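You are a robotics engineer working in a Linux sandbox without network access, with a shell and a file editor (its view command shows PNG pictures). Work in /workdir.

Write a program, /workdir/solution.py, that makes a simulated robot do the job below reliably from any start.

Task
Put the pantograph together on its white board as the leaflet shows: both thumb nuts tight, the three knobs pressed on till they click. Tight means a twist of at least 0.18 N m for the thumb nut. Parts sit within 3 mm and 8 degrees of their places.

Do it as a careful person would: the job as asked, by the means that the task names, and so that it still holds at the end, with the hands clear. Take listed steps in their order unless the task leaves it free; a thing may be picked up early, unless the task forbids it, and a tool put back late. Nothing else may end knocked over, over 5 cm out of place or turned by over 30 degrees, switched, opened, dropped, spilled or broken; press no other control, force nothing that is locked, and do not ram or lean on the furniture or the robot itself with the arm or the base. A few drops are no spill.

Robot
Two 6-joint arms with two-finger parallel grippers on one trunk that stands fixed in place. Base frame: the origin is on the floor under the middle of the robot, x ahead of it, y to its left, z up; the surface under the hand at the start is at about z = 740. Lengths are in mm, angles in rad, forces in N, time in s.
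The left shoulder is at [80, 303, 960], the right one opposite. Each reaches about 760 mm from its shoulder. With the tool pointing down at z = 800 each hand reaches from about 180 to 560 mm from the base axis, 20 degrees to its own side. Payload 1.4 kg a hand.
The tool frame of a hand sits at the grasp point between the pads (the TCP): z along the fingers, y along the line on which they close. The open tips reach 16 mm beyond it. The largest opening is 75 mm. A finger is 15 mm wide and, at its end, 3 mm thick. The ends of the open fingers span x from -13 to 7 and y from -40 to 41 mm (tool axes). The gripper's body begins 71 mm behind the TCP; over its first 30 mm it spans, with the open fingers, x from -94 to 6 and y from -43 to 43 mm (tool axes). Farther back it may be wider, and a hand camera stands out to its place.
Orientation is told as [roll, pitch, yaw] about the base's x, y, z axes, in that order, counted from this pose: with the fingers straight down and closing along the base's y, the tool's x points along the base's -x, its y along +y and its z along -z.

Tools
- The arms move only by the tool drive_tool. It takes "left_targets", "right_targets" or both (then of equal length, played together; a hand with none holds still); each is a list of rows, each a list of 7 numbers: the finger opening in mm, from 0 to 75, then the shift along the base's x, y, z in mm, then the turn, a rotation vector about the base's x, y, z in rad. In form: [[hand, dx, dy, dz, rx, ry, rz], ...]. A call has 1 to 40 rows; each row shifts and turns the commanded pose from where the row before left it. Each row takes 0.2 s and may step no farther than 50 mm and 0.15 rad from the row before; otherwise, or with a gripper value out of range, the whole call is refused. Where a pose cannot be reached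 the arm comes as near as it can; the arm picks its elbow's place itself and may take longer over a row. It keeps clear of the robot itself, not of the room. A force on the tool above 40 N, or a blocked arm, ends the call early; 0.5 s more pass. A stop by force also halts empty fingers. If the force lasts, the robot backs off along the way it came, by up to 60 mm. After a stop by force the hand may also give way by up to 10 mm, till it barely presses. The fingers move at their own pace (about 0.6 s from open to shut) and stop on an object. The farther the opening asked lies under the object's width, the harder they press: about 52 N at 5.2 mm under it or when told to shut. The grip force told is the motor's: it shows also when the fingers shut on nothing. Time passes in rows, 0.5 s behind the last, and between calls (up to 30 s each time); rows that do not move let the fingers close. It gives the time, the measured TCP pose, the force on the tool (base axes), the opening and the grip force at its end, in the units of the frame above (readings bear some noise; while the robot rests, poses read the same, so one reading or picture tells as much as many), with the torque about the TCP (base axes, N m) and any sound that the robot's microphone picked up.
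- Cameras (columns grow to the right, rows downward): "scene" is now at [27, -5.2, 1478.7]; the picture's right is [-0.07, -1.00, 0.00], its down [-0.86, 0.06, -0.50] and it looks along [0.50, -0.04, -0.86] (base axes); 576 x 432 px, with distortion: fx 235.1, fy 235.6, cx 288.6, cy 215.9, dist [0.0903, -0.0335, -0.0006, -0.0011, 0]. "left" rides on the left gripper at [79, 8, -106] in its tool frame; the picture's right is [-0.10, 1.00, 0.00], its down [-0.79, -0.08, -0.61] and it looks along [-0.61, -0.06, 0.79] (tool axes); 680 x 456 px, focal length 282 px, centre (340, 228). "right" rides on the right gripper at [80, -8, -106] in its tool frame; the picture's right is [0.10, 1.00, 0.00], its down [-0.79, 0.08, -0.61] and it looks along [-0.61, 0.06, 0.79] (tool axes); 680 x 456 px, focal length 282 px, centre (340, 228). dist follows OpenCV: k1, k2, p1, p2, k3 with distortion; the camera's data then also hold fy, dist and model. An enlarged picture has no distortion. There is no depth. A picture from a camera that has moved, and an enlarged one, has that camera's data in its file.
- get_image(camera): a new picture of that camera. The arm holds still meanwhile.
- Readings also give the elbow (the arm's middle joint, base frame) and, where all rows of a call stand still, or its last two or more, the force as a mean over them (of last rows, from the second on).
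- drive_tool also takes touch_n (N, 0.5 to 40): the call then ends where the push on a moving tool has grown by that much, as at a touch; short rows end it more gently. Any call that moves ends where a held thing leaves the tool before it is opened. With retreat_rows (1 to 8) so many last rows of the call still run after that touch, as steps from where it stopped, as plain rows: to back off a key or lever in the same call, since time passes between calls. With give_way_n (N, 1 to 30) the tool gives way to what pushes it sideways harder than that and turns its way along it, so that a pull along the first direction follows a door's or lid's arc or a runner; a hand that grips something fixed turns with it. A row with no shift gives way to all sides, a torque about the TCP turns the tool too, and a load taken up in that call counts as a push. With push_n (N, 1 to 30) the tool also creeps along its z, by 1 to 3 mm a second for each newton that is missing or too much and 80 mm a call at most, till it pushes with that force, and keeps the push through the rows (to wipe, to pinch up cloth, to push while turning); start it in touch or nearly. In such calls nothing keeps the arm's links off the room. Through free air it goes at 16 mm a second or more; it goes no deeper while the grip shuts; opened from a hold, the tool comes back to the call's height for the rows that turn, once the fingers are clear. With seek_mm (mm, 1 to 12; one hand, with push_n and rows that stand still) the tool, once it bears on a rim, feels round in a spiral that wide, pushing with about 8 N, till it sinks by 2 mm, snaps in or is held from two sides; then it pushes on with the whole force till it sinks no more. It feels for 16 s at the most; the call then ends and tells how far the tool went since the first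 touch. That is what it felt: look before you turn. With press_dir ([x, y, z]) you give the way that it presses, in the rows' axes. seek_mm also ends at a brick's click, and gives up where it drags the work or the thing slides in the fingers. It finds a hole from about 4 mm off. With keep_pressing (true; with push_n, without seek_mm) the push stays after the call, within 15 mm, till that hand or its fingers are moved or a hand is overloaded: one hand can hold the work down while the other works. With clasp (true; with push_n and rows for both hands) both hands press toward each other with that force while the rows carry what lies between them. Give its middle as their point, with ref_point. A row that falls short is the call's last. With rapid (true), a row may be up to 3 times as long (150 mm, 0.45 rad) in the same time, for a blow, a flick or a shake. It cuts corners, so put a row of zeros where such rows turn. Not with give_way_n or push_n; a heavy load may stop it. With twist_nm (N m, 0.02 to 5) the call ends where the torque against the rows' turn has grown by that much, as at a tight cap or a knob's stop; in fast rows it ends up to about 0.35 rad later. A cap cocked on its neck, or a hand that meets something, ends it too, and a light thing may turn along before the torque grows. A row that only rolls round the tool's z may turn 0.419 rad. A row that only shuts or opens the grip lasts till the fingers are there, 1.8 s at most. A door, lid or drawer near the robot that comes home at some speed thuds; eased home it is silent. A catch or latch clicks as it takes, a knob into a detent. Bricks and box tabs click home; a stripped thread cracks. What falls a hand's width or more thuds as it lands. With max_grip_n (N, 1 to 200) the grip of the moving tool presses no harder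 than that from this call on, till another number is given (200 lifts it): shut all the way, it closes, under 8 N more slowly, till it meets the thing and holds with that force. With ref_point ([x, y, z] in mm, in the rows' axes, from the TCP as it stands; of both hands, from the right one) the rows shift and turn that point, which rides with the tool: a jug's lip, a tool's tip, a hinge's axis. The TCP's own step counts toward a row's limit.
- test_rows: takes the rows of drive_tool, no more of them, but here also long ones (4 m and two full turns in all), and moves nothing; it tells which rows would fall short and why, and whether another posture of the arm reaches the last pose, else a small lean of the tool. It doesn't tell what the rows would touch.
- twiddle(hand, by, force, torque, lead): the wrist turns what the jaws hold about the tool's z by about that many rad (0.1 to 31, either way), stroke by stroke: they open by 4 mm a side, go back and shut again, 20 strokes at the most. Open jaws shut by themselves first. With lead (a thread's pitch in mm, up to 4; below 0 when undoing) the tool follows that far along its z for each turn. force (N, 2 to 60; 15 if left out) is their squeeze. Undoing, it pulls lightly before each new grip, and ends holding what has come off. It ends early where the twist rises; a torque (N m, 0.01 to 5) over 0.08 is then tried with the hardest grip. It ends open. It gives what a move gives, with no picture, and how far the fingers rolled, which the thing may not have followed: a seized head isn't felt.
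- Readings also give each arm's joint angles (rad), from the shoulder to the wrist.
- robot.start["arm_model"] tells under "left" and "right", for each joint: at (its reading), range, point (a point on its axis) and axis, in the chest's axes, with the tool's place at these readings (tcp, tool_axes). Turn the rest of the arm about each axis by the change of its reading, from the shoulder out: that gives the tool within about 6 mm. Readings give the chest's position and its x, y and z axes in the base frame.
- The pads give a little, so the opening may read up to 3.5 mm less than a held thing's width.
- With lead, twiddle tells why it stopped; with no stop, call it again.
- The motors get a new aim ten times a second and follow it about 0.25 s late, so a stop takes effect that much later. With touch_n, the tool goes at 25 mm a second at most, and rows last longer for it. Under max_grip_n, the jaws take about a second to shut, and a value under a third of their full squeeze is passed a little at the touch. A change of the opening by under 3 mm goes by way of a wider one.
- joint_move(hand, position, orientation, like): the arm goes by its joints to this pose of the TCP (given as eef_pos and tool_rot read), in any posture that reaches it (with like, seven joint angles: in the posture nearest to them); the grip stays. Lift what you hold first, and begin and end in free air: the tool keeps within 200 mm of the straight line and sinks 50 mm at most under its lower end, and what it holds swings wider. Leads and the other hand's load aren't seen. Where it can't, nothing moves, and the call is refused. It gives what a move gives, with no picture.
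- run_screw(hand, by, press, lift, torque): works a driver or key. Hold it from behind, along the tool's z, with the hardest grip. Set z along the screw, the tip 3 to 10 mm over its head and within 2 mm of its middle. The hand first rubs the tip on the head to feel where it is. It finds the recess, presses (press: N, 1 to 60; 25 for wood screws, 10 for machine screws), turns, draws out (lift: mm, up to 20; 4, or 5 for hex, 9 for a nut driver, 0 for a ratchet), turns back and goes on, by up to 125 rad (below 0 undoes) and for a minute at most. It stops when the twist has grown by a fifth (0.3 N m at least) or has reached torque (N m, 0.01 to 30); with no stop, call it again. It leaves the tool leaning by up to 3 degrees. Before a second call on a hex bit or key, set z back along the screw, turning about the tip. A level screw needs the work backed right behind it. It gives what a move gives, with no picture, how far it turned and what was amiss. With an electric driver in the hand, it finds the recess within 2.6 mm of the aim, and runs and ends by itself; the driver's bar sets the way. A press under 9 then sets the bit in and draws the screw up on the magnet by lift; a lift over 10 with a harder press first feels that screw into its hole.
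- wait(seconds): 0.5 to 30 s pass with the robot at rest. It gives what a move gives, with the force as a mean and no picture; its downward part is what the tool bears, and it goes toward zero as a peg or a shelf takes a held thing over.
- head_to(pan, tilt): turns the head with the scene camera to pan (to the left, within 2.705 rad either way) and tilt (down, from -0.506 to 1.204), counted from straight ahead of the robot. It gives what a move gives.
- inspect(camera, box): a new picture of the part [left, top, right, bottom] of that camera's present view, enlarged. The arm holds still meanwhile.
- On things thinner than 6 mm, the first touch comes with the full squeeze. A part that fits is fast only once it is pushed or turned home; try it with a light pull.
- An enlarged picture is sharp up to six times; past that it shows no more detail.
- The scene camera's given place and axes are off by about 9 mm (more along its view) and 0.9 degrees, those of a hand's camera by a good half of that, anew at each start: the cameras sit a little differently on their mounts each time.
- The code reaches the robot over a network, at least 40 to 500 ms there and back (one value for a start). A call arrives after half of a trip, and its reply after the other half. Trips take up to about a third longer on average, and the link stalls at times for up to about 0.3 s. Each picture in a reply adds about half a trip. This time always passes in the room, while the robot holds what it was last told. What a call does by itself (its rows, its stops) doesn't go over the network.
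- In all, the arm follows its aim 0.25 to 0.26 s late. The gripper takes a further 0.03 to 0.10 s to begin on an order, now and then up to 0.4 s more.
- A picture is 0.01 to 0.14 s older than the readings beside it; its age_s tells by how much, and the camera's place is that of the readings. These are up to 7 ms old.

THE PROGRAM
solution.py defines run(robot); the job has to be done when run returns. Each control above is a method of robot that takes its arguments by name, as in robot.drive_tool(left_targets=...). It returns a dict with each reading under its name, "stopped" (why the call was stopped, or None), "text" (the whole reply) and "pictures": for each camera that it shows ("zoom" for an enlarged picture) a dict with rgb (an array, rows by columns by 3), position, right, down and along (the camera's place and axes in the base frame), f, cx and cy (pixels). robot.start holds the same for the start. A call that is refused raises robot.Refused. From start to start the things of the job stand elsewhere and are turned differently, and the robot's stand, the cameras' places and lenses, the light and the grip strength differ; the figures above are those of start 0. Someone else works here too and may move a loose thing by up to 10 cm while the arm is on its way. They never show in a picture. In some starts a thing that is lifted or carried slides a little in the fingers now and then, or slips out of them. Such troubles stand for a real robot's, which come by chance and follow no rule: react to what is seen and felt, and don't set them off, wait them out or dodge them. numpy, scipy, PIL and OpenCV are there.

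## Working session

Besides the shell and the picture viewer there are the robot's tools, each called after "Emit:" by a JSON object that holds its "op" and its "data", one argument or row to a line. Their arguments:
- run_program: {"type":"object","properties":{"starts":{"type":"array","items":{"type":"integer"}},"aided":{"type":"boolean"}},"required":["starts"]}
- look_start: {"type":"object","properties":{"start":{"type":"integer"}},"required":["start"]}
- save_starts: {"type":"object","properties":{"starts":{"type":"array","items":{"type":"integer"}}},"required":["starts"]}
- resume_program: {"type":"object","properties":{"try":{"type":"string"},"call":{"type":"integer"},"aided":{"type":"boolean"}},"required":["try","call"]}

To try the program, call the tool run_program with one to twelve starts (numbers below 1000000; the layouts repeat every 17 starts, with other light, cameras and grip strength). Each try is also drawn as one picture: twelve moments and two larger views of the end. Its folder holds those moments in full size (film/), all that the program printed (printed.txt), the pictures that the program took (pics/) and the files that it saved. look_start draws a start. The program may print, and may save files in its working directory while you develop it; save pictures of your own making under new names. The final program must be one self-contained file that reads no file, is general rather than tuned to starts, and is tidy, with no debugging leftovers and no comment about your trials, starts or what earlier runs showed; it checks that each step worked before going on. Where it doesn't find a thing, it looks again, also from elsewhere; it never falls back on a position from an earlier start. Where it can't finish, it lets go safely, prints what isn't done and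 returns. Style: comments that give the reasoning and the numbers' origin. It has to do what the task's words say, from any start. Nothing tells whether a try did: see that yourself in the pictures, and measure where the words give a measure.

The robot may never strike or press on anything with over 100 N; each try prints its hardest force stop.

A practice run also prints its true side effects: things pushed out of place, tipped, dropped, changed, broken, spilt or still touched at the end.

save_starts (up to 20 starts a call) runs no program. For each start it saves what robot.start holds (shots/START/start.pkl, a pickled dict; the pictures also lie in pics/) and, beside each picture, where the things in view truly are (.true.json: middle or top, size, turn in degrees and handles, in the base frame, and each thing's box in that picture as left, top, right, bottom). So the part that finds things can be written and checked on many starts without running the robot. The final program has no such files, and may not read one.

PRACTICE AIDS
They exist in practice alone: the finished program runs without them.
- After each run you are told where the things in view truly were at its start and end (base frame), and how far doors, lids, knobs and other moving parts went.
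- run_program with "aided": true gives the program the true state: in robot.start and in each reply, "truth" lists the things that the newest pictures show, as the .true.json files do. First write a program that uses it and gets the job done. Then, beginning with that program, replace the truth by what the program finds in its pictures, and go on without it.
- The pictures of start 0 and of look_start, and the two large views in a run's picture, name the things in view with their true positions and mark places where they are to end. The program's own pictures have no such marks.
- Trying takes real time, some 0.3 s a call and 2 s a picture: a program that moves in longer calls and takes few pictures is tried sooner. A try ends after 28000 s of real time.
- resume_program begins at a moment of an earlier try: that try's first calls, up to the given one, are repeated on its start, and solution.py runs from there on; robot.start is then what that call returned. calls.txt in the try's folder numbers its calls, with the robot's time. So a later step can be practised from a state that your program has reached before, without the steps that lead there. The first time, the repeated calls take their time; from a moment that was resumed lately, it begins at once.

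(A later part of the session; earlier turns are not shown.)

```bash
cd /workdir/dev; cat p4_vision.py
```

```text
# ---------------------------------------------------------------------------------------------
# Fitting shapes to pictures
# ---------------------------------------------------------------------------------------------

class Picture:
    """A picture without distortion, with the pose of its camera (x right, y down, z ahead)."""

    def __init__(self, data, camera):
        self.rgb, self.f, self.camera = data["rgb"], data["f"], camera
        self.centre = np.array([data["cx"], data["cy"]]) - 0.5      # pixels' middles are whole numbers
        self.size = np.array(self.rgb.shape[1::-1])

    def placed(self, camera):
        """The same picture with its camera given in another frame."""
        other = copy.copy(self)
        other.camera = camera
        return other

    def project(self, points):
        """Pixels and depths of points."""
        local = (points - self.camera[:3, 3]) @ self.camera[:3, :3]
        return local[..., :2] / np.maximum(local[..., 2:], 1) * self.f + self.centre, local[..., 2]

    def holds(self, points, margin=4):
        pixels, depth = self.project(points)
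        return (depth > 20) & (pixels > margin).all(-1) & (pixels < self.size - 1 - margin).all(-1)

    def on_plane(self, pixels, z):
        """Where the rays through these pixels reach the height z."""
        rays = np.c_[(pixels - self.centre) / self.f, np.ones(len(pixels))] @ self.camera[:3, :3].T
        return self.camera[:3, 3] + rays * ((z - self.camera[2, 3]) / rays[:, 2:])

    def blurred(self, sigma):
        return cv2.GaussianBlur(self.rgb.astype(np.float32), (0, 0), sigma)


def told_camera(data):
    """The pose of a camera in the base frame, as the robot tells it."""
    return pose(data["position"], from_axes(data["right"], data["down"], data["along"]))


def sample(image, pixels):
    return cv2.remap(image, pixels.astype(np.float32), None, cv2.INTER_LINEAR, borderMode=cv2.BORDER_REPLICATE)


def hidden(points, eye, bodies):
    """Which points cannot be seen from eye for the bodies, given as (solids, pose) pairs."""
    covered = np.zeros(len(points), bool)
    for solids, T in bodies:
        back = inv(T)
        local, local_eye = apply(back, points), apply(back, eye)
        for solid in solids:
            if solid.hides:
                covered |= solid.covers(local, local_eye)
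    return covered


class Edges:
    """The outline of a body that one picture should show."""

    def __init__(self, picture, solids, T, others):
        self.picture = picture
        eye = picture.camera[:3, 3]
        local_eye = apply(inv(T), eye)
        drawn = [solid for solid in solids if solid.colour]
        outlines = [solid.outline(local_eye) for solid in drawn]
        points, normals = (np.vstack(column) for column in zip(*outlines))
        colours = np.repeat([solid.colour for solid in drawn], [len(o[0]) for o in outlines])
        keep = picture.holds(apply(T, points))
        points, normals, colours = points[keep], normals[keep], colours[keep]
        world, outward = apply(T, points), normals @ T[:3, :3].T
        ahead = unit(eye - world)
        # An edge counts if no other piece of the body hides it, no other body comes within 2 px
        # of it, and nothing of the same colour lies behind it.
        margin = outward * (0.3 + 2 * picture.project(world)[1] / picture.f)[:, None]
        beside = np.vstack([world + margin + 2.5 * ahead, world - margin + 2.5 * ahead])
        lost = hidden(world + 0.1 * outward + 0.6 * ahead, eye, [(solids, T)])
        lost |= hidden(beside, eye, others).reshape(2, -1).any(0)
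        for colour in set(colours) - {"any", "hole"}:
            alike = [([solid for solid in body if solid.colour == colour], at) for body, at in [(solids, T), *others]]
            lost[colours == colour] |= hidden((world + 0.5 * outward - 100 * ahead)[colours == colour], eye, alike)
        self.points, self.normals = points[~lost], normals[~lost]
        self.steps = np.array([STEP[colour] for colour in colours[~lost]], np.float32)

    def linear(self, T):
        """Pixels, their outward directions, and how far a twist of T moves them that way."""
        world, normals = apply(T, self.points), self.normals @ T[:3, :3].T
        pixels, depth = self.picture.project(world)
        line = (normals @ self.picture.camera[:3, :3])[:, :2]
        gain = normals * (self.picture.f / np.maximum(depth * norm(line, axis=1), 1))[:, None]
        return pixels, unit(line), np.c_[gain, np.cross(world - T[:3, 3], gain)]

    @staticmethod
    def contrast(inside, outside, steps):
        step = np.log((inside + 12) / (outside + 12))       # 12 grey levels keep dark noise down
        return np.where(steps.any(-1), (step * steps).sum(-1), 0.5 * norm(step, axis=-1))

    def rate(self, T, twists, reach):
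        """For each twist of T, how well the colours reach px to both sides of the outline agree."""
        some = slice(None, None, len(self.points) // 120 + 1)
        outward = self.linear(T)[1][some] * reach
        turns = Rotation.from_rotvec(twists[:, 3:]).as_matrix() @ T[:3, :3]
        world = self.points[some] @ turns.transpose(0, 2, 1) + (T[:3, 3] + twists[:, :3])[:, None]
        pixels = self.picture.project(world)[0]
        image = self.picture.blurred(min(reach / 2, 3))
        contrast = self.contrast(sample(image, pixels - outward), sample(image, pixels + outward), self.steps[some])
        return np.tanh(contrast / 0.35).clip(-0.2, 1).mean(1) * len(self.points)

    def search(self, T, reach):
        """For each point the offset (px) of the best edge within reach, its worth (0 to 1), its row of gains."""
        pixels, outward, gains = self.linear(T)
        s = np.arange(-int(reach) - 3, int(reach) + 4)
        lines = pixels[:, None] + outward[:, None] * s[None, :, None]
        along = (outward[:, ::-1] * [1.5, -1.5])[:, None]
        image = self.picture.blurred(0.7)
        profile = sum(sample(image, lines + k * along) for k in (-1, 0, 1)) / 3
        slope = norm(profile[:, 2:] - profile[:, :-2], axis=2)
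        before, here, after = slope[:, :-2], slope[:, 1:-1], slope[:, 2:]
        contrast = self.contrast(profile[:, :-4], profile[:, 4:], self.steps[:, None])
        worth = np.tanh(np.maximum(contrast - 0.03, 0) / 0.15) * (here >= before) * (here > after)
        offset = s[2:-2] + 0.5 * (before - after) / np.minimum(before - 2 * here + after, -1e-6)
        best = (worth * np.exp(-0.5 * (s[2:-2] / reach) ** 2)).argmax(1)
        rows = np.arange(len(best))
        return offset[rows, best] * (worth[rows, best] > 0), worth[rows, best], gains


class Fit:
    """The pose T of a body, fitted to pictures.

    guess is trusted as far as spread says: standard deviations of a twist, or a matrix whose
    columns are such twists. others are the bodies that may hide it. support is the share of its
    visible outline on which an edge was found, count the number of points of that outline, and
    doubt the standard deviations that remain.
    """

    def __init__(self, pictures, solids, guess, spread, others=()):
        self.spread = np.diag(spread) if np.ndim(spread) == 1 else spread
        self.T, self.guess, self.support, self.count = guess, guess, 0.0, 0
        self.doubt = norm(self.spread, axis=1)
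        self.x = np.zeros(self.spread.shape[1])             # the answer in units of the spread
        for stage in (self.roughly, self.finely, self.finely):
            edges = [Edges(picture, solids, self.T, others) for picture in pictures]
            self.edges = [e for e in edges if len(e.points)]
            if sum(len(e.points) for e in self.edges) < 12:
                self.support = 0.0
                break
            stage()

    @property
    def evidence(self):
        """Edges found less edges missed. Unlike support, this does not favour a pose that hides much."""
        return self.count * (2 * self.support - 1)

    def take(self, x):
        self.x, self.T = x, moved(self.guess, self.spread @ x)

    def roughly(self):
        """Draw poses at random, ever closer round the best ones, till they agree to a pixel or two."""
        random = np.random.default_rng(0)
        gains = np.vstack([e.linear(self.guess)[2] for e in self.edges]) @ self.spread
        best, scatter = np.zeros((1, len(self.x))), np.eye(len(self.x)) * 1.2
        for _ in range(7):
            blur = np.sqrt(((gains @ scatter) ** 2).sum(1).mean())
            if blur < 1.2:
                break
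            draws = best[random.integers(len(best), size=500)] + random.normal(size=(500, len(self.x))) @ scatter.T
            draws = np.vstack([best, draws])
            reach = np.clip(blur / 3, 1.5, 20)
            score = sum(e.rate(self.guess, draws @ self.spread.T, reach) for e in self.edges) / len(gains)
            best = draws[np.argsort(0.002 * (draws ** 2).sum(1) - score)[:14]]
            scatter = np.linalg.cholesky(0.5 * np.cov(best.T) + 0.04 * scatter @ scatter.T)
        self.take(best[0])

    def finely(self):
        """Robust least squares on the nearest edges."""
        for reach in (5, 2.5) if self.count == 0 else (2.5,):
            offset, worth, gains = (np.concatenate(c) for c in zip(*(e.search(self.T, reach) for e in self.edges)))
            # The shapes are true to about 0.1 mm, an edge is found to about 0.3 px.
            noise = np.hypot(0.3, 0.1 * norm(gains[:, :3], axis=1))
            A, step = gains @ self.spread, np.zeros(len(self.x))
            for width in (reach / 2, reach / 4, 0, 0):
                miss = (offset - A @ step) / np.maximum(width, noise)
                weight = worth / (1 + miss ** 2) / (2 * noise) ** 2     # neighbours err alike: count one in four
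                normal = A.T @ (A * weight[:, None]) + np.eye(len(step))
                step = np.linalg.solve(normal, A.T @ (weight * offset) - self.x)
            self.take(self.x + step)
        self.found = (worth > 0.15) & (abs(offset - A @ step) < 2.5 * noise)
        self.support, self.count = self.found.mean(), len(offset)
        self.covariance = self.spread @ inv(normal) @ self.spread.T
        self.doubt = np.sqrt(np.diag(self.covariance))


def spread_about(T, frame, deviations):
    """The spread of T if it shifts along and turns about the axes of another frame."""
    axes = frame[:3, :3]
    lever = np.cross(axes.T, T[:3, 3] - frame[:3, 3]).T
    return np.block([[axes, lever], [np.zeros((3, 3)), axes]]) * deviations


def best_of(fits):
    return max(fits, key=attrgetter("support"))


def spread_of(thing, T, shift, angle):
    """The spread of a thing at T that may have shifted, and turned about its middle."""
    middle = T @ pose(thing.middle)
    return spread_about(T, middle, [shift, shift, shift, angle, angle, angle * (thing.turns != ROUND)])


def attitudes(thing):
    """The ways up in which a fallen thing may come to rest. A bar falls flat, maybe on something."""
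    if "bar" in thing.kind:
        return [rot([0, 0, yaw_of(thing.T)]) @ rot([0, pitch, 0]) for pitch in (0, -0.12, 0.12, -0.25, 0.25)]
    lying = [rot([0, 0, yaw]) @ rot([0, 1.65, 0]) for yaw in np.radians(np.arange(0, 360, 30))]
    if "foot" in thing.kind:
        return lying + [rot([0, 0, yaw]) for yaw in (-0.52, 0, 0.52)]
    return lying + [np.eye(3), DOWN]


def fit_fallen(pictures, thing, depth, others):
    """Fit a thing that lies any way up, within about depth along the line on which it was spotted."""
    def fit(T, shift, angle):
        angle = min(angle, 2.5 * shift / thing.points[:, 0].max())
        spread = np.c_[spread_of(thing, T, shift, angle), np.r_[thing.spotted * depth * shift / 4, 0, 0, 0]]
        return Fit(pictures, thing.solids, T, spread, others)

    evidence = attrgetter("evidence")
    fits = [fit(pose(thing.centre - R @ thing.middle, R), 4, 0.22) for R in attitudes(thing)]
    return max((fit(rough.T, 1.2, 0.08) for rough in sorted(fits, key=evidence)[-4:]), key=evidence)
```

```bash
cd /workdir/dev; cat p5_arm.py p6_hand.py
```

```text
# ---------------------------------------------------------------------------------------------
# An arm
# ---------------------------------------------------------------------------------------------

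PINCH = 10.0                            # things are held this far beyond the TCP, 6 from the tips
JOINTS = [0, 1, 3, 4, 5, 6]             # the readings list a seventh joint that these arms lack
STIFFNESS = np.array([80, 80, 80, 10, 10, 10.0])        # N m per rad: the told torque over the lag
LAG = np.array([4, 4, 5, 5, 5, 6]) / 1000               # rad by which friction holds a joint back,
DRAG = np.array([0, 1.3, 0.5, 0, 0, 0]) / 1000          # and more for each N m that it bears
QUIVER = np.array([20, 36, -30, 22, 20, 22]) / 1000     # rad that surely break a joint loose
# How far the readings may be off: the joints' zeros (rad), their give under the arm's weight
# (rad per N m), the fingers on the wrist (mm, rad), and the base as seen from the board (mm).
ERROR_SIZES = np.r_[0.02, 0.025, 0.025, 0.06, 0.06, 0.06, 0, 0.001, 0.001, 0.006, 0.006, 0,
                    [1.5] * 3, [0.008] * 3, 15, 15, 4]
USUAL_GIVE = np.array([0, 1.3, 0.8, 11, 11, 0]) / 1000
PLAY = np.array([2, 1, 1, 2, 2.5, 2.5]) / 1000          # rad of a joint that no model foretells


class Chain:
    """The kinematics of an arm as the robot tells them, in the base frame."""

    def __init__(self, start, side):
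        model = start["arm_model"][side]
        chest = pose(start["chest position"], from_axes(*start["chest axes"]))
        self.at, self.limits, points, axes = (np.array(model[key])[JOINTS] for key in ("at", "range", "point", "axis"))
        self.points, self.axes = apply(chest, points), unit(axes) @ chest[:3, :3].T
        self.tool = chest @ pose(model["tcp"], from_axes(*model["tool_axes"]))
        self.upper, self.fore = np.diff(self.points[1:4], axis=0)
        self.bend = angle_about(self.axes[2], self.upper, self.fore)
        self.limits[2, 0] = self.at[2] - self.bend + 0.3        # a straighter arm does not come to rest

    def forward(self, q):
        """The tool's pose, its Jacobian, and the torques of the arm's weight (guessed masses)."""
        T, points, axes = np.eye(4), np.zeros((6, 3)), np.zeros((6, 3))
        for i, (point, axis) in enumerate(zip(self.points, self.axes)):
            points[i], axes[i] = apply(T, point), T[:3, :3] @ axis
            R = rot(axis * (q[i] - self.at[i]))
            T = T @ pose(point - R @ point, R)
        T = T @ self.tool
        centres = np.vstack([(points[:-1] + points[1:]) / 2, apply(T, [-35, 0, -100])])
        levers = np.triu([[0, 1.3, 1.0, 0.45, 0.4, 0.7]] * 6)[..., None] * (centres - points[:, None])
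        load = dot(axes, np.cross(levers.sum(1), [0, 0, -9.81e-3]))
        return T, np.vstack([np.cross(axes, T[:3, 3] - points).T, axes.T]), load

    def inverse(self, T):
        """The joint angles for one pose or an array of them.

        The first joint swings a plane in which the next three bend, and the last two axes cross
        in it. Beyond the reach the elbow comes out straight, which is outside its limits.
        """
        p, (up, pitch, _, _, side, roll) = self.points, self.axes
        move = T @ inv(self.tool)
        R = move[..., :3, :3]
        wrist = p[5] + roll * dot(roll, p[4] - p[5])
        goal = R @ wrist + move[..., :3, 3] - p[0]
        swing = angle_about(up, wrist - p[0], goal)
        goal, new_roll, rolled_side = (turn(up, -swing, v) for v in (goal, R @ roll, R @ side))
        new_side = unit(np.cross(pitch, new_roll)) * np.sign(dot(side, np.cross(pitch, roll)))
        nod = angle_about(pitch, side, new_side)
        span = goal + p[0] - turn(pitch, nod, wrist - p[3]) - p[1]
        a, b = norm(self.upper), norm(self.fore)
        elbow = np.arccos(np.clip((dot(span, span) - a * a - b * b) / (2 * a * b), -1, 1)) - self.bend
        shoulder = angle_about(pitch, self.upper + turn(pitch, elbow, self.fore), span)
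        return self.at + np.stack([swing, shoulder, elbow, nod - shoulder - elbow,
                                   angle_about(new_side, turn(pitch, nod, roll), new_roll),
                                   angle_about(new_roll, new_side, rolled_side)], -1)

    def margin(self, q):
        """How far the joints are from their nearest limit."""
        return np.minimum(q - self.limits[:, 0], self.limits[:, 1] - q).min(-1)

    def clip(self, q):
        return q.clip(self.limits[:, 0] + 0.005, self.limits[:, 1] - 0.005)

    def room(self, q):
        """How much nearer the robot would let the gripper come to its own body."""
        points = apply(self.forward(q)[0], SKIN)
        plate = norm(points - points.clip(PLATE[0].points.min(0), PLATE[0].points.max(0)), axis=1)
        pedestal = norm(points - np.minimum(self.points[0], points + [np.inf, np.inf, 0]), axis=1) - 39
        return min(plate.min(), pedestal.min(), norm(points - self.points[1], axis=1).min() - 44) - 11


class Arm:
    """An arm that learns from sightings where its fingers truly are, and brings them to a pose."""

    def __init__(self, robot, side):
        self.robot, self.side, self.chain = robot, side, Chain(robot.start, side)
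        self.sightings, self.opening, self.clicks = [], 75.0, 0
        self.held, self.in_hand = None, None                         # a thing, and its pose in the tool's frame
        self.told_base = pose([-400, 0, TABLE - TABLE_HEIGHT])       # any frame on the table does till the board is found
        self.set_errors(np.zeros(len(ERROR_SIZES)))
        self.read(robot.start)
        self.aim = self.q

    # The model of the errors

    def set_errors(self, errors):
        self.errors = errors
        self.forget_place()
        self.zeros, give, shift, twist, stand = np.split(errors * ERROR_SIZES, [6, 12, 15, 18])
        self.give, self.tip, self.base = give + USUAL_GIVE, pose(shift, rot(twist)), pose(stand) @ self.told_base

    def forget_place(self):
        """Drop the corrections (of the joints, of the position) that hold only where they were seen."""
        self.local, self.drift = np.zeros(6), np.zeros(3)

    def model(self, q):
        """The true pose at the readings q, and its derivatives by the errors (the Jacobian first)."""
        load = self.chain.forward(q + self.zeros)[2]
        T, jacobian, _ = self.chain.forward(q + self.zeros + self.give * load + self.local)
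        T = pose(self.drift) @ self.base @ T @ self.tip
        jacobian = np.kron(np.eye(2), self.base[:3, :3]) @ jacobian
        return T, np.c_[jacobian, jacobian * load, np.kron(np.eye(2), T[:3, :3]), np.eye(6, 3)]

    def refit(self, rounds):
        """Least squares of the errors on all sightings; once there are enough, odd ones count less."""
        self.forget_place()
        for _ in range(rounds):
            normal, pull = np.eye(len(self.errors)), -self.errors
            for q, T, blur in self.sightings:
                expected, slopes = self.model(q)
                play = slopes[:, :6] * PLAY
                miss, weight, A = gap(expected, T), inv(blur + play @ play.T), slopes * ERROR_SIZES
                if len(self.sightings) > 6:
                    weight = weight / (1 + miss @ weight @ miss / 25)
                normal, pull = normal + A.T @ weight @ A, pull + A.T @ weight @ miss
            self.set_errors(self.errors + np.linalg.solve(normal, pull))

    def learn(self, seen, covariance):
        """Take in that the fingers are now seen at this pose."""
        self.sightings.append((self.q, seen, covariance))
        self.refit(3 if len(self.sightings) < 6 else 1)
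        # What the model still misses here is put down to the joints, till the arm travels on.
        expected, slopes = self.model(self.q)
        play = slopes[:, :6] * 2 * PLAY
        self.local = 2 * PLAY * (play.T @ np.linalg.solve(covariance + play @ play.T, gap(expected, seen)))

    def roughly(self, T):
        """The readings for one true pose or an array of them, but for the give."""
        return self.chain.inverse(inv(pose(self.drift) @ self.base) @ T @ inv(self.tip)) - self.zeros

    def margin(self, T):
        return self.chain.margin(self.roughly(T))

    def lenient(self, T, margin=0.02):
        """T, leaning outward by as little as it takes to reach it."""
        axis = rot([0, 0, self.bearing(T[:3, 3])]) @ [0, -1, 0]
        options = np.array([pose(T[:3, 3], rot(axis * lean) @ T[:3, :3]) for lean in np.arange(0, 0.9, 0.015)])
        return options[np.minimum(self.margin(options), margin).argmax()]

    def joints_for(self, T):
        """The readings for a true pose, which is moved ahead if it lies too near the robot's body."""
        q = self.roughly(T)
        while self.chain.room(q) < 6:
            T = pose([3, 0, 0]) @ T
            q = self.roughly(T)
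        if self.chain.margin(q) < -0.08:
            raise Trouble(f"the {self.side} arm cannot reach {T[:3, 3].round()}")
        for _ in range(2):
            now, slopes = self.model(q)
            q = q + np.linalg.solve(slopes[:, :6], gap(now, T))
        return self.chain.clip(q)

    # Readings

    def reading(self, name):
        return np.array(self.reply[f"{self.side}_{name}"])

    @property
    def T(self):
        return self.model(self.q)[0]

    @property
    def width(self):
        return float(self.reading("width"))

    def read(self, reply):
        """Take in a reply. The joint angles are worked out from the pose, which is read more finely."""
        self.reply = reply
        R = Rotation.from_euler("xyz", self.reading("tool_rot")).as_matrix() @ DOWN
        self.q = self.chain.inverse(pose(self.reading("eef_pos"), R))
        self.clicks += any(sound in str(reply.get("heard")) for sound in ("click", "snap"))

    # Long moves

    def send(self, steps, **options):
        rows = [[float(self.opening), *map(float, step)] for step in steps]
        self.read(self.robot.drive_tool(**{f"{self.side}_targets": rows}, **options))

    def drive(self, aims, **options):
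        """Send the joints through these aims, one a row. Returns whether nothing stopped them."""
        commands, steps = [self.chain.forward(q)[0] for q in [self.aim, *aims]], []
        for step in map(gap, commands, commands[1:]):
            pieces = int(max(norm(step[:3]) / 49, norm(step[3:]) / 0.148)) + 1      # a row's limits
            steps += [step / pieces] * pieces
        for first in range(0, len(steps), 40):
            self.send(steps[first:first + 40], **options)
            stopped = self.reply["stopped"] or "out of reach" in self.reply["text"]
            if stopped:
                break
        self.aim = self.q if stopped else aims[-1]
        if self.held and (self.width < 2 or "left the tool" in str(stopped)):
            kind, self.held = self.held.kind, None
            raise Trouble(f"the {kind} has slipped out of the fingers")
        return not stopped

    def settle(self, way):
        """Follow the way through free air and come to rest at its end.

        Friction stops the joints millimetres short. A quiver that dies away leaves each near the
        middle of its dead band, and what then remains is taken to be an offset of the command.
        """
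        q = way[-1]
        for _ in range(4):
            if not self.drive([*way, *(self.chain.clip(q + QUIVER * (-1) ** k * (1 - k / 13)) for k in range(14))]):
                raise Trouble(self.reply["stopped"] or f"the {self.side} arm came too near the robot's body")
            way, miss = [], gap(self.T, self.model(q)[0])
            self.trim()
            if norm(miss[:3] * [1, 1, 0.5]) < 3:
                break

    def trim(self):
        """Put most of what the joints miss of their aim down to an offset of the command."""
        self.aim = self.aim + 0.6 * (self.q - self.aim)

    def shift(self, q):
        """A short move through free air."""
        rows = int(norm(gap(self.T, self.model(q)[0]) * [1, 1, 1, 200, 200, 200]) / 15) + 2
        self.settle(np.linspace(self.aim, q, rows)[1:])

    @property
    def lag(self):
        return LAG + DRAG * abs(self.chain.forward(self.q)[2])

    def rise(self, height):
        """Go straight up. The aims lead by the joints' lags, or friction would bend the way."""
        aims = np.array([self.joints_for(self.lenient(raised(self.T, z), 0))
                         for z in np.linspace(0, height, int(height / 5) + 2)])
        self.drive(self.chain.clip(aims + self.lag * np.tanh((aims[-1] - aims[0]) / height / 0.001)))

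    def relax(self):
        """Stop pressing on whatever the hand touches."""
        self.drive(np.linspace(self.aim, self.q, 4)[1:])

    def grip(self, opening):
        """Move the fingers; a row of nothing else lasts till they are there."""
        self.opening = opening
        self.send(np.zeros((2, 6)))

    def bearing_down(self, q, force):
        """What to add to the aims so that the soft joints press straight down, and not sideways."""
        T, slopes = self.model(q)
        down = np.array([0, 0, -force / 1000])
        return np.r_[down, np.cross(PINCH * T[:3, 2], down)] @ slopes[:, :6] / STIFFNESS

    # Fine moves. The elbow and the first joint move in jerks of some millimetres, so they are left
    # to stick. The shoulder goes up and down, and the wrist, with its short lever, does the aiming.

    @property
    def focus(self):
        """The point that is aimed, in the tool's frame: the bottom of what it holds."""
        return self.in_hand[:3, 3] if self.held else np.array([0, 0, PINCH])

    def off(self, goal):
        return apply(self.T, self.focus) - apply(goal, self.focus)

    def hover(self, q, goal, height=0.0):
        """The joint angles near q from which the shoulder alone swings the hand down by height to goal."""
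        q, fine = q.copy(), [1, 3, 4, 5]
        for _ in range(2):
            T, slopes = self.model(q)
            rates = slopes[:3, fine] + np.cross(slopes[3:, fine].T, T[:3, :3] @ self.focus).T
            miss = np.r_[apply(goal, self.focus) - apply(T, self.focus), gap(T, goal)[5]]
            q[fine] += np.linalg.solve(np.vstack([rates, slopes[5, fine]]), miss)
        q[1] += height / rates[2, 0]
        return self.chain.clip(q)

    def above(self, goal, height):
        """The joint angles straight above goal, with the elbow as it will be there."""
        return self.hover(self.joints_for(goal), raised(goal, height))

    def nudge(self, q):
        """One step to q. A joint that is on its way keeps its lag, so one that sticks is pulled ever harder."""
        way = np.sign(q - self.q) * (abs(q - self.q) > 0.0015)
        ahead = way * np.clip(way * (self.aim - self.q), 0.8 * self.lag, self.lag + 0.012)
        aim = self.chain.clip(np.where(way, q + ahead, self.aim))
        return self.drive(np.linspace(self.aim, aim, int(abs(q - self.q).max() / 0.008) + 2)[1:])

    def align(self, goal):
        """Aim the wrist so that the shoulder's swing leads to goal; returns by how many rad it was off."""
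        misses = []
        for _ in range(4):
            need = (self.hover(self.q, goal) - self.q) * [0, 0, 0, 1, 1, 1]
            misses.append(abs(need).max())
            if misses[-1] < 0.0025:                         # half a millimetre
                break
            self.nudge(self.q + need)
        say('  align',np.array(misses)*1e3)
        return misses[0]

    def steer(self, goal, height, stride=3.5, through=None):
        """Go down or up to that height over goal, or till something is touched; returns the height reached.

        Down to the height through, if given, the wrist stays aimed at that point of the way.
        """
        now = self.off(goal)[2]
        down, stalls = np.sign(now - height), 0
        while down * (now - height) > 0.7 and stalls < 3:
            left = abs(now - height)
            then = now - down * np.clip(left - 4, np.clip(left, 1.5, 3), stride)
            mark = through if through is not None and now > through - 1 else then
            free = self.nudge(self.hover(self.q, raised(goal, mark), then - mark))
            before, now = now, self.off(goal)[2]
            say('    st',self.off(goal),(self.aim-self.q)*1e3,round(self.lag[1]*1e3))
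            stalls = stalls + 1 if down * (before - now) < 0.4 else 0
            # A shoulder that lags 0.01 rad more than friction explains presses with 2 or 3 N.
            if not free or (stalls and down * (self.aim - self.q)[1] > self.lag[1] + 0.01):
                break
        return now


# ---------------------------------------------------------------------------------------------
# A hand with its camera
# ---------------------------------------------------------------------------------------------

SAFE = 82.0             # 10 mm above the tallest thing, the lead holder in its bar
BACK = 105.0            # farther back than this the leaflet may be in the way
FRONT = 250.0           # nearer than this to the robot's axis its own body may be


def tool_at(p, yaw=0.0, lean=0.0):
    """A tool pose that closes level; it leans about that line, the fingers pointing outward."""
    return pose(p, rot([0, 0, yaw]) @ rot([0, -lean, 0]) @ DOWN)


def around(low, high, heights=(TABLE, 60)):
    """The corners of a region."""
    return np.array([(x, y, z) for x in (low[0], high[0]) for y in (low[1], high[1]) for z in heights], float)


def enlarge(robot, name, view, points):
    """A new picture of the part of a camera's view in which the points lie."""
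    pixels = view.project(points)[0]
    half = view.size / 2 * np.clip((np.ptp(pixels, axis=0) / view.size).max(), 1 / 6, 1)
    middle = np.clip((pixels.min(0) + pixels.max(0)) / 2, half, view.size - half)
    reply = robot.inspect(camera=name, box=np.r_[middle - half, middle + half].round().astype(int).tolist())
    return Picture(reply["pictures"]["zoom"], view.camera)


class Hand(Arm):
    def __init__(self, robot, side, things):
        super().__init__(robot, side)
        self.things, self.parked = things, False
        self.outward = 1 if side == "left" else -1
        self.mount = self.told_mount = inv(self.chain.forward(self.q)[0]) @ told_camera(robot.start["pictures"][side])

    def bearing(self, p):
        """The direction from the shoulder to p."""
        way = p[:2] - apply(self.base, self.chain.points[0])[:2]
        return np.arctan2(way[1], way[0])

    def bodies(self, but=None):
        """All that may hide something from this hand's camera."""
        if self.held:
            self.held.T = self.T @ self.in_hand
        bodies = [(thing.solids, thing.T) for thing in self.things if thing is not but] + [(PLATE, self.base)]
        return bodies + gripper(self.T, self.width) + [(BOARD, np.eye(4))] * (but is not BOARD)

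    # Looking

    def view(self):
        """A picture of the hand's camera, taken anew if the arm has swayed since its last reading."""
        for _ in range(4):
            data = self.robot.get_image(camera=self.side)["pictures"][self.side]
            if norm(gap(self.chain.forward(self.q)[0] @ self.told_mount, told_camera(data))[:3]) < 1.5:
                break
            self.drive([self.aim] * 3)
        return Picture(data, self.T @ self.mount)

    def close_up(self, view, thing, T, margin):
        """The view, and an enlarged one of the thing at the pose T."""
        low, high = thing.points.min(0) - margin, thing.points.max(0) + margin
        if "bar" in thing.kind:     # only the piece before the fingers is near enough to tell more
            middle = apply(inv(T) @ self.T, [20, 0, PINCH])[0]
            low[0], high[0] = middle - 35, middle + 35
        return [view, enlarge(self.robot, self.side, view, apply(T, around(low, high, (low[2], high[2]))))]

    def fix(self, view):
        """Correct the arm and the view by the board in it."""
        doubt = np.repeat([4, 0.012], 3) * (1 + 4 / (1 + len(self.sightings) / 2))
        fit = Fit([view], BOARD, np.eye(4), spread_about(np.eye(4), view.camera, doubt), self.bodies(BOARD))
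        if fit.support > 0.6 and fit.count > 60:
            seen = inv(fit.T) @ view.camera @ inv(self.mount)
            carry = spread_about(seen, np.eye(4), np.ones(6))
            self.learn(seen, carry @ fit.covariance @ carry.T + np.diag(np.repeat([0.15, 0.001], 3) ** 2))
            view.camera = self.T @ self.mount

    def find_mount(self, views):
        """Where the camera sits on the hand, from the open fingers in its pictures."""
        fingers = finger(-1, self.width / 2) + finger(1, self.width / 2)
        spread = spread_about(np.eye(4), self.mount, [4, 4, 6, 0.005, 0.005, 0.005])
        fits = [Fit([view.placed(self.mount)], fingers, np.eye(4), spread) for view in views]
        best = sorted(fits, key=attrgetter("support"))[-3:]
        return inv(moved(np.eye(4), np.median([gap(np.eye(4), fit.T) for fit in best], 0))) @ self.mount

    def calibrate(self, base):
        """Look at the board from poses that between them bend every joint both ways."""
        self.told_base, self.sightings, views = base, [], []
        self.set_errors(self.errors)
        for x, y, z, roll, lean in [(0, 60, 150, 0, 0.2), (-30, 80, 110, -1.4, 0), (-20, 110, 110, 1.4, 0),
                                    (20, 0, 110, 0.9, 0.45), (40, -50, 110, 0, 0.5), (-20, -20, 110, -0.9, 0.45)]:
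            p = np.array([x, y * self.outward, z])
            self.travel(self.lenient(tool_at(p, self.bearing(p) + roll * self.outward, lean), 0.25))
            views.append(self.view())
            self.fix(views[-1])
        if len(self.sightings) < 4:
            raise Trouble(f"the {self.side} hand's camera does not find the board")
        mount = self.find_mount(views)
        change, self.mount = self.mount @ inv(mount), mount
        self.sightings = [(q, T @ change, blur) for q, T, blur in self.sightings]
        self.refit(4)

    # Travelling

    def aloft(self, T):
        """T, raised till the gripper and what it holds pass over everything."""
        points = HULL if not self.held else np.vstack([HULL, apply(self.in_hand, self.held.points)])
        return raised(T, max(0, SAFE - apply(T, points)[:, 2].min()))

    def doorway(self, p):
        """The point clear of the leaflet and of the robot's body from which the arm goes straight to p."""
        p = p - max(p[0] - BACK, 0) * np.array([1, np.tan(self.bearing(p)), 0])
        return np.r_[max(p[0], self.base[0, 3] + FRONT), p[1:]]

    def way_to(self, goal):
        """Joint angles that lead up, across and down to goal, starting and ending each leg gently."""
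        self.forget_place()
        start, q0, q1 = self.T, self.q, self.joints_for(goal)
        up, over = self.aloft(start)[:3, 3], self.aloft(goal)[:3, 3]
        corners = np.array([up, self.doorway(up), self.doorway(over), over] if norm(over - up) > 40 else [up, over])
        marks = np.r_[0, np.cumsum(norm(np.diff(corners, axis=0), axis=1))]

        def shares(rows):
            return (1 - np.cos(np.linspace(0, np.pi, int(rows) + 2)[1:])) / 2

        poses = [raised(start, s * (up[2] - start[2, 3])) for s in shares((up[2] - start[2, 3]) / 20)]
        for s in shares(max(marks[-1] / 28, abs(q1 - q0).max() / 0.09)):
            p = [np.interp(s * marks[-1], marks, column) for column in corners.T]
            poses.append(self.aloft(pose(p, self.model(q0 + s * (q1 - q0))[0][:3, :3])))
        poses += [raised(goal, (1 - s) * (over[2] - goal[2, 3])) for s in shares((over[2] - goal[2, 3]) / 15)]
        return [self.joints_for(self.lenient(T)) for T in poses]

    def travel(self, goal):
        self.parked = False
        self.settle(self.way_to(goal))

    def park(self):
        """Go beside the shoulder, out of the head camera's view and of the other arm's way."""
        if not self.parked:
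            self.parked = self.drive(self.way_to(self.told_base @ tool_at([220, 540 * self.outward, 930], self.outward)))
```

```bash
cd /workdir/dev; cat p7_scene.py p8_plan.py
```

```text
# ---------------------------------------------------------------------------------------------
# Finding things with the head camera
# ---------------------------------------------------------------------------------------------

YAWS = np.radians(np.arange(-90, 90, 3))
# The materials' log(R / G) and log(B / G), less those of the white board.
TINTS = {"table": (-0.24, -0.09), "blue": (-0.46, 0.48), "red": (0.92, -0.07), "wood": (0.3, -0.39),
         "brass": (0.24, -0.82), "grey": (0, 0.06)}
# How many there are of each kind, its tint, and half its size from above. What could pass for a
# piece of another thing comes after that thing.
KIT = {"long bar": (2, "wood", (136, 11)), "short bar": (2, "wood", (75, 11)), "holder block": (1, "wood", (24, 24)),
       "pivot foot": (2, "red", (13, 13)), "threaded foot": (2, "blue", (13, 13)), "pivot knob": (2, "red", (11, 11)),
       "thumb nut": (2, "brass", (13, 13)), "anchor knob": (1, "grey", (14, 14)), "ring weight": (1, "grey", (13, 13)),
       "lead holder": (1, "grey", (30, 7))}


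class TopView:
    """Pictures redrawn as one seen from above, true for what lies at the height z."""

    def __init__(self, pictures, z, low, high, cell):
        xs, ys = (np.arange(a, b, cell) for a, b in zip(low, high))
        self.cell, self.places = cell, np.stack(np.meshgrid(xs, ys, [z], indexing="ij"), -1)[:, :, 0]
        self.eye = pictures[0].camera[:3, 3]
        self.seen, self.colour = np.zeros(self.places.shape[:2], bool), np.zeros(self.places.shape, np.float32)
        for picture in pictures:
            held = picture.holds(self.places, 1)
            self.colour[held] = np.log(sample(picture.blurred(0.8), picture.project(self.places)[0]) + 12)[held]
            self.seen |= held

    def at_height(self, points, z):
        """Where the lines of sight through the points reach the height z."""
        return self.eye + (points - self.eye) * (z - self.eye[2]) / (points[..., 2:] - self.eye[2])

    def within(self, points):
        """The cells within the convex outline of the points."""
        cells = (self.at_height(points, self.places[0, 0, 2]) - self.places[0, 0]) / self.cell
        outline = cv2.convexHull(np.int32(cells[:, 1::-1].round()))
        return cv2.fillConvexPoly(np.zeros(self.seen.shape, np.uint8), outline, 1) > 0

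    def rectangles(self, feature, half, yaws, border, least):
        """Poses at which the feature fills a rectangle and not its border, best first."""
        reach = int((norm(half) + border) / self.cell) + 1
        offsets = np.stack(np.meshgrid(*[np.arange(-reach, reach + 1) * self.cell] * 2, indexing="ij"), -1)
        scores = []
        for yaw in yaws:
            outside = (abs(offsets @ rot([0, 0, yaw])[:2, :2]) - half).max(-1)
            inner, rim = outside < 0, (outside >= 0) & (outside < border)
            scores.append(cv2.filter2D(np.float32(feature * self.seen), -1, inner / inner.sum() - rim / rim.sum(),
                                       borderType=cv2.BORDER_CONSTANT))
        score, best = np.max(scores, 0), np.argmax(scores, 0)
        while score.max() > least:
            at = np.unravel_index(score.argmax(), score.shape)
            T = upright(self.places[at], yaws[best[at]])
            yield T
            score[self.within(apply(T, around(-np.add(half, border), np.add(half, border), [0])))] = 0


class Head:
    """The scene camera, once it has found the board."""

    def __init__(self, robot):
        self.robot = robot
        for pan, tilt in [(0, 1.05), (0.3, 0.95), (-0.3, 0.95), (0, 1.2)]:
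            robot.head_to(pan=pan, tilt=tilt)
            if self.find_board():
                return
        raise Trouble("the board is not to be seen")

    def find_board(self):
        data = self.robot.get_image(camera="scene")["pictures"]["scene"]
        told = told_camera(data)
        view = Picture(data, raised(told, TABLE - TABLE_HEIGHT))
        low, high = (100, -480), (800, 480)                 # where the arms can work
        top = TopView([enlarge(self.robot, "scene", view, around(low, high))], 0, low, high, 5)
        pale = top.colour.min(-1)
        pale = np.clip(pale - np.median(pale[top.seen]), 0, 1)
        for guess in islice(top.rectangles(pale, (135, 195), YAWS, 25, 0), 3):
            close = enlarge(self.robot, "scene", view, apply(guess, around((-165, -225), (165, 225))))
            fit = best_of(Fit([close], BOARD, guess @ upright([0, 0, 0], yaw), [6, 6, 10, 0.015, 0.015, 0.03])
                          for yaw in (0, np.pi))
            if fit.support > 0.7:
                self.view = view.placed(inv(fit.T) @ view.camera)
                self.base = inv(upright([*guess[:2, 3], TABLE_HEIGHT - TABLE], yaw_of(fit.T)))
                return True
        return False

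    def find_leaflet(self):
        """The leaflet stands behind the board, where a hand could brush it."""
        picture = enlarge(self.robot, "scene", self.view, around((135, -340), (400, 340), (TABLE, 270)))
        guesses = [upright([x, y, TABLE], yaw) for x in (180, 225) for y in range(-125, 126, 50) for yaw in (-0.1, 0.1)]
        return Thing("leaflet", best_of(Fit([picture], SHEET, T, [20, 20, 0, 0, 0, 0.08]) for T in guesses).T)

    def survey(self, things):
        return Survey(self.robot, "scene", self.view, things, [(PLATE, self.base)])


class Survey:
    """Enlarged pictures, all by one camera, of what the hands reach round the board.

    Things are found in them as patches of the right tint to which the right shape fits.
    """
    LOW, HIGH = (-240, -560), (340, 560)

    def __init__(self, robot, name, view, things, own_bodies):
        self.things, self.fixed = things, [*own_bodies, (BOARD[1:], np.eye(4))]
        self.pictures = [enlarge(robot, name, view, around((x, y), (x + 310, y + 400)))
                         for x in (-240, 30) for y in (-560, -200, 160)]
        top = self.top = TopView(self.pictures, 0, self.LOW, self.HIGH, 2)
        board = top.within(around((-138, -198), (138, 198), (TABLE, 0))) & top.seen
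        if not board.any():
            raise Trouble(f"the {name} camera does not see the board, by which it judges colours")
        colour = top.colour - np.percentile(top.colour[board], 70, axis=0)
        tint = colour[..., ::2] - colour[..., 1:2]
        nearest = norm(tint[:, :, None] - np.array(list(TINTS.values())), axis=-1).argmin(-1)
        self.masks = {name: (nearest == i) & top.seen for i, name in enumerate(TINTS)}
        # The board is grey too, so on it a grey thing has to be darker than the 40 mm round it.
        self.masks["grey"] &= ~board | (cv2.morphologyEx(colour[..., 1], cv2.MORPH_BLACKHAT, np.ones((21, 21))) > 0.2)
        self.table = top.within(top.places[board | (cv2.blur(np.float32(self.masks["table"]), (7, 7)) > 0.55)])

    def others(self, thing):
        return self.fixed + [(other.solids, other.T) for other in self.things if other is not thing]

    def showing(self, thing):
        pictures = sorted(self.pictures, key=lambda p: (not p.holds(thing.centre, 45), -p.f * p.holds(thing.centre)))
        return pictures if "bar" in thing.kind else pictures[:1]

    def fit(self, thing, guess, spread):
        return Fit(self.showing(thing), thing.solids, guess, spread, self.others(thing))

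    def confirms(self, thing):
        """Whether the thing is still where it is thought to be."""
        fit = self.fit(thing, thing.T, [1.5, 1.5, 0.5, 0.01, 0.01, 0.01])
        if fit.support<.62: say('   confirm',thing.kind,round(fit.support,2),fit.count,gap(thing.T,fit.T)[:3])
        return fit.support > 0.55 and norm(gap(thing.T, fit.T)[:3]) < 5

    def fit_standing(self, thing):
        grounds, yaws, turn = [ground_at(thing.centre)], [0], 0
        if thing.turns == 2:
            grounds, yaws, turn = [RAILS] + grounds, [yaw_of(thing.T)], 0.02
        elif thing.turns == 4:
            yaws, turn = [-0.52, 0, 0.52], 0.25
        places = [(*self.top.at_height(thing.centre, z + thing.middle[2])[:2], z) for z in grounds]
        return best_of(self.fit(thing, upright(p, yaw), [4, 4, 0.5, 0, 0, turn]) for p in places for yaw in yaws)

    def candidates(self, kind, fallen):
        """The unknown things that look like one of this kind, the likeliest first."""
        count, tint, half = KIT[kind]
        unknown = self.table.copy()
        for solids, T in self.others(None):
            for solid in solids:
                unknown &= ~self.top.within(apply(T, solid.points))
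        mask, rated = self.masks[tint] & unknown, []
        for spot in islice(self.top.rectangles(mask, half, YAWS if half[0] > half[1] else [0], 8, 0.25), count + 7):
            thing = Thing(kind, spot)
            centre = self.top.at_height(spot[:3, 3], ground_at(spot[:3, 3]) + 10)
            thing.T = pose(centre - thing.centre) @ spot
            if fallen and kind != "holder block":
                thing.spotted = unit(centre - self.top.eye)
                fit = fit_fallen(self.showing(thing), thing, 15 if "bar" in kind else 3, self.others(thing))
            else:
                fit = self.fit_standing(thing)
            thing.T = fit.T
            # The long edges of a bar fit a longer one too; so the tint also has to fill the shape.
            area = self.top.within(apply(fit.T, thing.solids[0].points)) & unknown
            fill = mask[area].sum() / max(area.sum(), 1)
            thing.dbg=(round(float(fit.support),2),round(float(fill),2),round(fit.evidence),*thing.centre.round().astype(int).tolist(),round(float(tilt_of(thing.T)),2))
            if fit.support > 0.55 and fill > (0.85 if "bar" in kind else 0.25):
                rated.append((fit.evidence * fill, thing))
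        say('   cand',kind,[t.dbg for s,t in sorted(rated,key=itemgetter(0),reverse=True)][:3])
        return [thing for _, thing in sorted(rated, key=itemgetter(0), reverse=True)]

    def missing(self, kind):
        return KIT[kind][0] - sum(thing.kind == kind for thing in self.things)

    def complete(self, fallen):
        """Add to the things those of the kit that are missing from them."""
        for kind in KIT:
            blocks = [thing for thing in self.things if thing.kind == "holder block"]
            if kind == "lead holder" and self.missing(kind) and blocks:
                holder = Thing(kind, raised(blocks[0].T, 6))
                if self.confirms(holder):
                    self.things.append(holder)
            while self.missing(kind) and (found := self.candidates(kind, fallen)):
                self.things.append(found[0])


# ---------------------------------------------------------------------------------------------
# Choosing hands and grasps
# ---------------------------------------------------------------------------------------------

# For each kind: its width where it is held, and the height of the fingertips above its bottom.
HOLD = {"pivot foot": (8, 24), "threaded foot": (8, 24), "long bar": (20, 1), "short bar": (20, 1),
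        "thumb nut": (27, 3.5), "pivot knob": (20, 7), "anchor knob": (27, 7), "lead holder": (16, 42),
        "ring weight": (26, 1.5)}
GAPE = 16.0             # the fingers open this much wider than the thing
EASY_LEAN = 0.22        # the wrist is then right above the fingertips, and a push does not bend it
LEANS = EASY_LEAN + 0.04 * np.arange(-84, 73)           # all the way round, for things that have fallen over
DETOUR = 1.2            # the cost of setting a thing down on the way, in the units of Planner.costs


def gripper_points(width):
    """Points a few mm apart on the fingers, the palm and (4 mm off it) the camera, in the tool's frame."""
    points = [(x, side * (width / 2 + t), z) for z in np.arange(16, -60, -4.0) for side in (-1, 1)
              for x in np.linspace(min(6, 20.5 - z), -6 - 0.87 * (16 - z), 4 + int(16 - z) // 8)
              for t in (0, np.interp(-z, [-16, 18, 63], [2, 9, 30]))]
    points += [(x, y, -48 if x < -60 else -59) for x in np.linspace(-96, 9, 14) for y in np.linspace(-56, 56, 15)]
    points += [(x, y, z) for x, z in [(65, -112), (78, -102), (92, -92), (102, -104), (111, -117)]
               for y in range(-25, 26, 10)]
    return np.array(points)


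def grasps(thing):
    """Poses of the tool in the thing's frame, as an array [lean, yaw, turn in which it looks the same]."""
    yaws = np.radians(np.arange(0, 90, 10)) if thing.turns == 4 else [0]
    # A long bar is held just behind its middle hole, which the camera then sees.
    shift = {"long bar": 26, "short bar": -8}.get(thing.kind, 0)
    slants = np.minimum(abs(LEANS), 1.8)
    heights = HOLD[thing.kind][1] + 6 * np.cos(slants) + 5 * np.sin(slants)
    poses = [[tool_at([shift, 0, z], yaw, lean) @ pose([1, 0, -PINCH]) for yaw in yaws] for lean, z in zip(LEANS, heights)]
    turns = [upright([0, 0, 0], 2 * np.pi * k / thing.turns) for k in range(thing.turns)]
    return np.array(turns) @ np.array(poses)[:, :, None]


def slant_of(tools):
    """How far tool poses are from the easy lean."""
    return abs(np.arcsin(tools[..., 2, 0].clip(-1, 1)) + EASY_LEAN)


def stops_for(thing, target):
    """Places on the board where a thing may be set down, to be taken with another grasp or hand."""
    if "bar" in thing.kind:     # through the middle; an upper bar lies across the lower ones there
        z = LOWER_TOP if target[2, 3] > FOOT_TOP else 0
        return [upright([6 - 0.77 * s, 0.64 * s, z], yaw_of(target)) for s in (0, 13, 26)]
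    ways_up = [] if thing.kind == "lead holder" else [np.eye(3)]
    if tilt_of(thing.T) > 0.5:
        ways_up += [rot([0, 0, k * np.pi / 2]) @ rot([0, np.pi / 2, 0]) for k in range(4)]
    return [thing.resting(pose([x, y, 0] - R @ thing.middle, R), 0)
            for x in (-105, 6, 105) for y in (-160, -80, 0, 80, 160) for R in ways_up]


class Planner:
    """Rates the grasps of one thing among the others."""
    CELL, CORNER, CELLS = 2.0, np.array([-500, -800]), (550, 800)
    TIGHT = {2: np.inf, 4: 1.2, 7: 0.5, 11: 0.25}           # the cost of coming nearer than so many mm

    def __init__(self, thing, things, gape=GAPE):
        self.thing, self.grasps = thing, grasps(thing)
        # Beyond these leans the gripper would meet the very thing that it holds.
        low, high = {2: (-0.45, 0.9), 4: (-1.0, 1.8)}.get(thing.turns, (-np.inf, np.inf))
        self.possible = ((LEANS > low) & (LEANS < high))[:, None, None]
        self.points = gripper_points(HOLD[thing.kind][0] + gape)
        self.others = [(other.solids, other.T) for other in things if other is not thing]
        # All moves near things are straight up or down, so a map of heights tells what is free.
        heights = np.full(self.CELLS, TABLE, np.float32)
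        pieces = [apply(T, solid.points) for solids, T in self.others + [(BOARD, np.eye(4))] for solid in solids]
        for points in sorted(pieces, key=lambda points: points[:, 2].max()):
            cv2.fillConvexPoly(heights, cv2.convexHull(np.int32(self.cells(points))[::-1].T.copy()), points[:, 2].max())
        self.widened = {r: cv2.dilate(heights, cv2.getStructuringElement(cv2.MORPH_ELLIPSE, (r | 1, r | 1)))
                        for r in self.TIGHT}

    def cells(self, points):
        cells = ((points[..., :2] - self.CORNER) / self.CELL).round().astype(int).clip(0, np.array(self.CELLS) - 1)
        return cells[..., 0], cells[..., 1]

    def crowding(self, points):
        """The cost of the nearest approach of each set of points to the other things."""
        cells = self.cells(points)
        return sum(np.where((points[..., 2] < self.widened[r][cells] - 1).any(-1), cost, 0)
                   for r, cost in self.TIGHT.items())

    def gripper_crowding(self, tools):
        return self.crowding(self.points @ tools[:, :3, :3].transpose(0, 2, 1) + tools[:, None, :3, 3])

    def costs(self, hand, T):
        """For each grasp, how awkward it is for the hand with the thing at T."""
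        tools = T @ self.grasps
        able = self.possible & (tools[..., 2, 2] < -0.45) & (abs(tools[..., 2, 1]) < 0.35)
        costs, tools = np.full(able.shape, np.inf), tools[able]
        q = hand.roughly(tools)
        reached = (np.minimum(hand.chain.margin(q), hand.margin(raised(tools, 45))) > 0.02) & (abs(q[:, 5]) < 1.9)
        able[able], tools, q = reached, tools[reached], q[reached]
        # A stretched elbow is shaky, and the calibration holds best with the wrist near its middle.
        cost = 2.5 * np.maximum(1 - q[:, 2], 0) + 0.1 * q[:, 5] ** 2 + 0.5 * (q[:, 4] - np.pi / 2) ** 2
        cost += 0.5 * slant_of(tools) + 3 * abs(tools[:, 2, 1]) + self.gripper_crowding(tools)
        cost += 1.5 * hidden((tools @ hand.mount)[:, :3, 3], apply(T, self.thing.middle) + [0, 0, 5], self.others)
        near_body = (tools[:, 0] @ np.c_[SKIN, np.ones(len(SKIN))].T).min(1) - hand.base[0, 3] < FRONT
        for i in np.flatnonzero(near_body & (cost < np.inf)):
            room = hand.chain.room(q[i])
            cost[i] += max(15 / room - 0.3, 0) if room > 7 else np.inf
        costs[able] = cost
        return costs

    def plan(self, hands, target, whim):
        """The next carry on the best way to target: hand, grasp to take the thing with, grasp to leave it with, where.

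        whim adds that much chance to the costs, so that what has failed is not tried again and again.
        """
        def costs(T):
            return np.array([self.costs(hand, T) for hand in hands])

        starts = costs(self.thing.T)
        starts += whim * np.random.default_rng(int(100 * whim)).random((*starts.shape[:2], 1, 1))
        # At a great lean the camera looks along the board and can't tell how far away the pins are.
        slant = slant_of(target @ self.grasps)
        options = [(costs(target) + 0.5 * slant + 6 * np.maximum(slant - 0.25, 0), target, 0)]
        onward = options[0][0].min(-1)
        if not (starts.min(-1) + onward).min() < starts.min() + onward.min() + DETOUR:
            stops = [(costs(stop), stop) for stop in stops_for(self.thing, target)
                     if self.crowding(apply(stop, self.thing.points)) == 0]
            # A small thing may be left tilted by some steps of LEANS: a foot tips over only beyond 0.48 rad.
            tilts = [0] if "bar" in self.thing.kind else range(-8, 9, 2)
            for _ in range(3):
                options[1:] = [(np.roll(cost, -k, 1) + 0.13 * abs(k) + DETOUR + (cost.min(-1) + onward).min(), stop, k)
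                               for cost, stop in stops for k in tilts]
                onward = np.min([option[0].min(-1) for option in options], 0)
        total = starts.min(-1) + onward
        if total.min() == np.inf:
            return None
        hand, lean, yaw = best = np.unravel_index(total.argmin(), total.shape)
        ends, place, k = min(options, key=lambda option: option[0][best].min())
        self.dbg=round(float(total.min()),1),round(float(LEANS[lean]),2),k
        return (hands[hand], self.grasps[lean, yaw, starts[best].argmin()],
                self.grasps[(lean + k) % len(LEANS), yaw, ends[best].argmin()], place)
```

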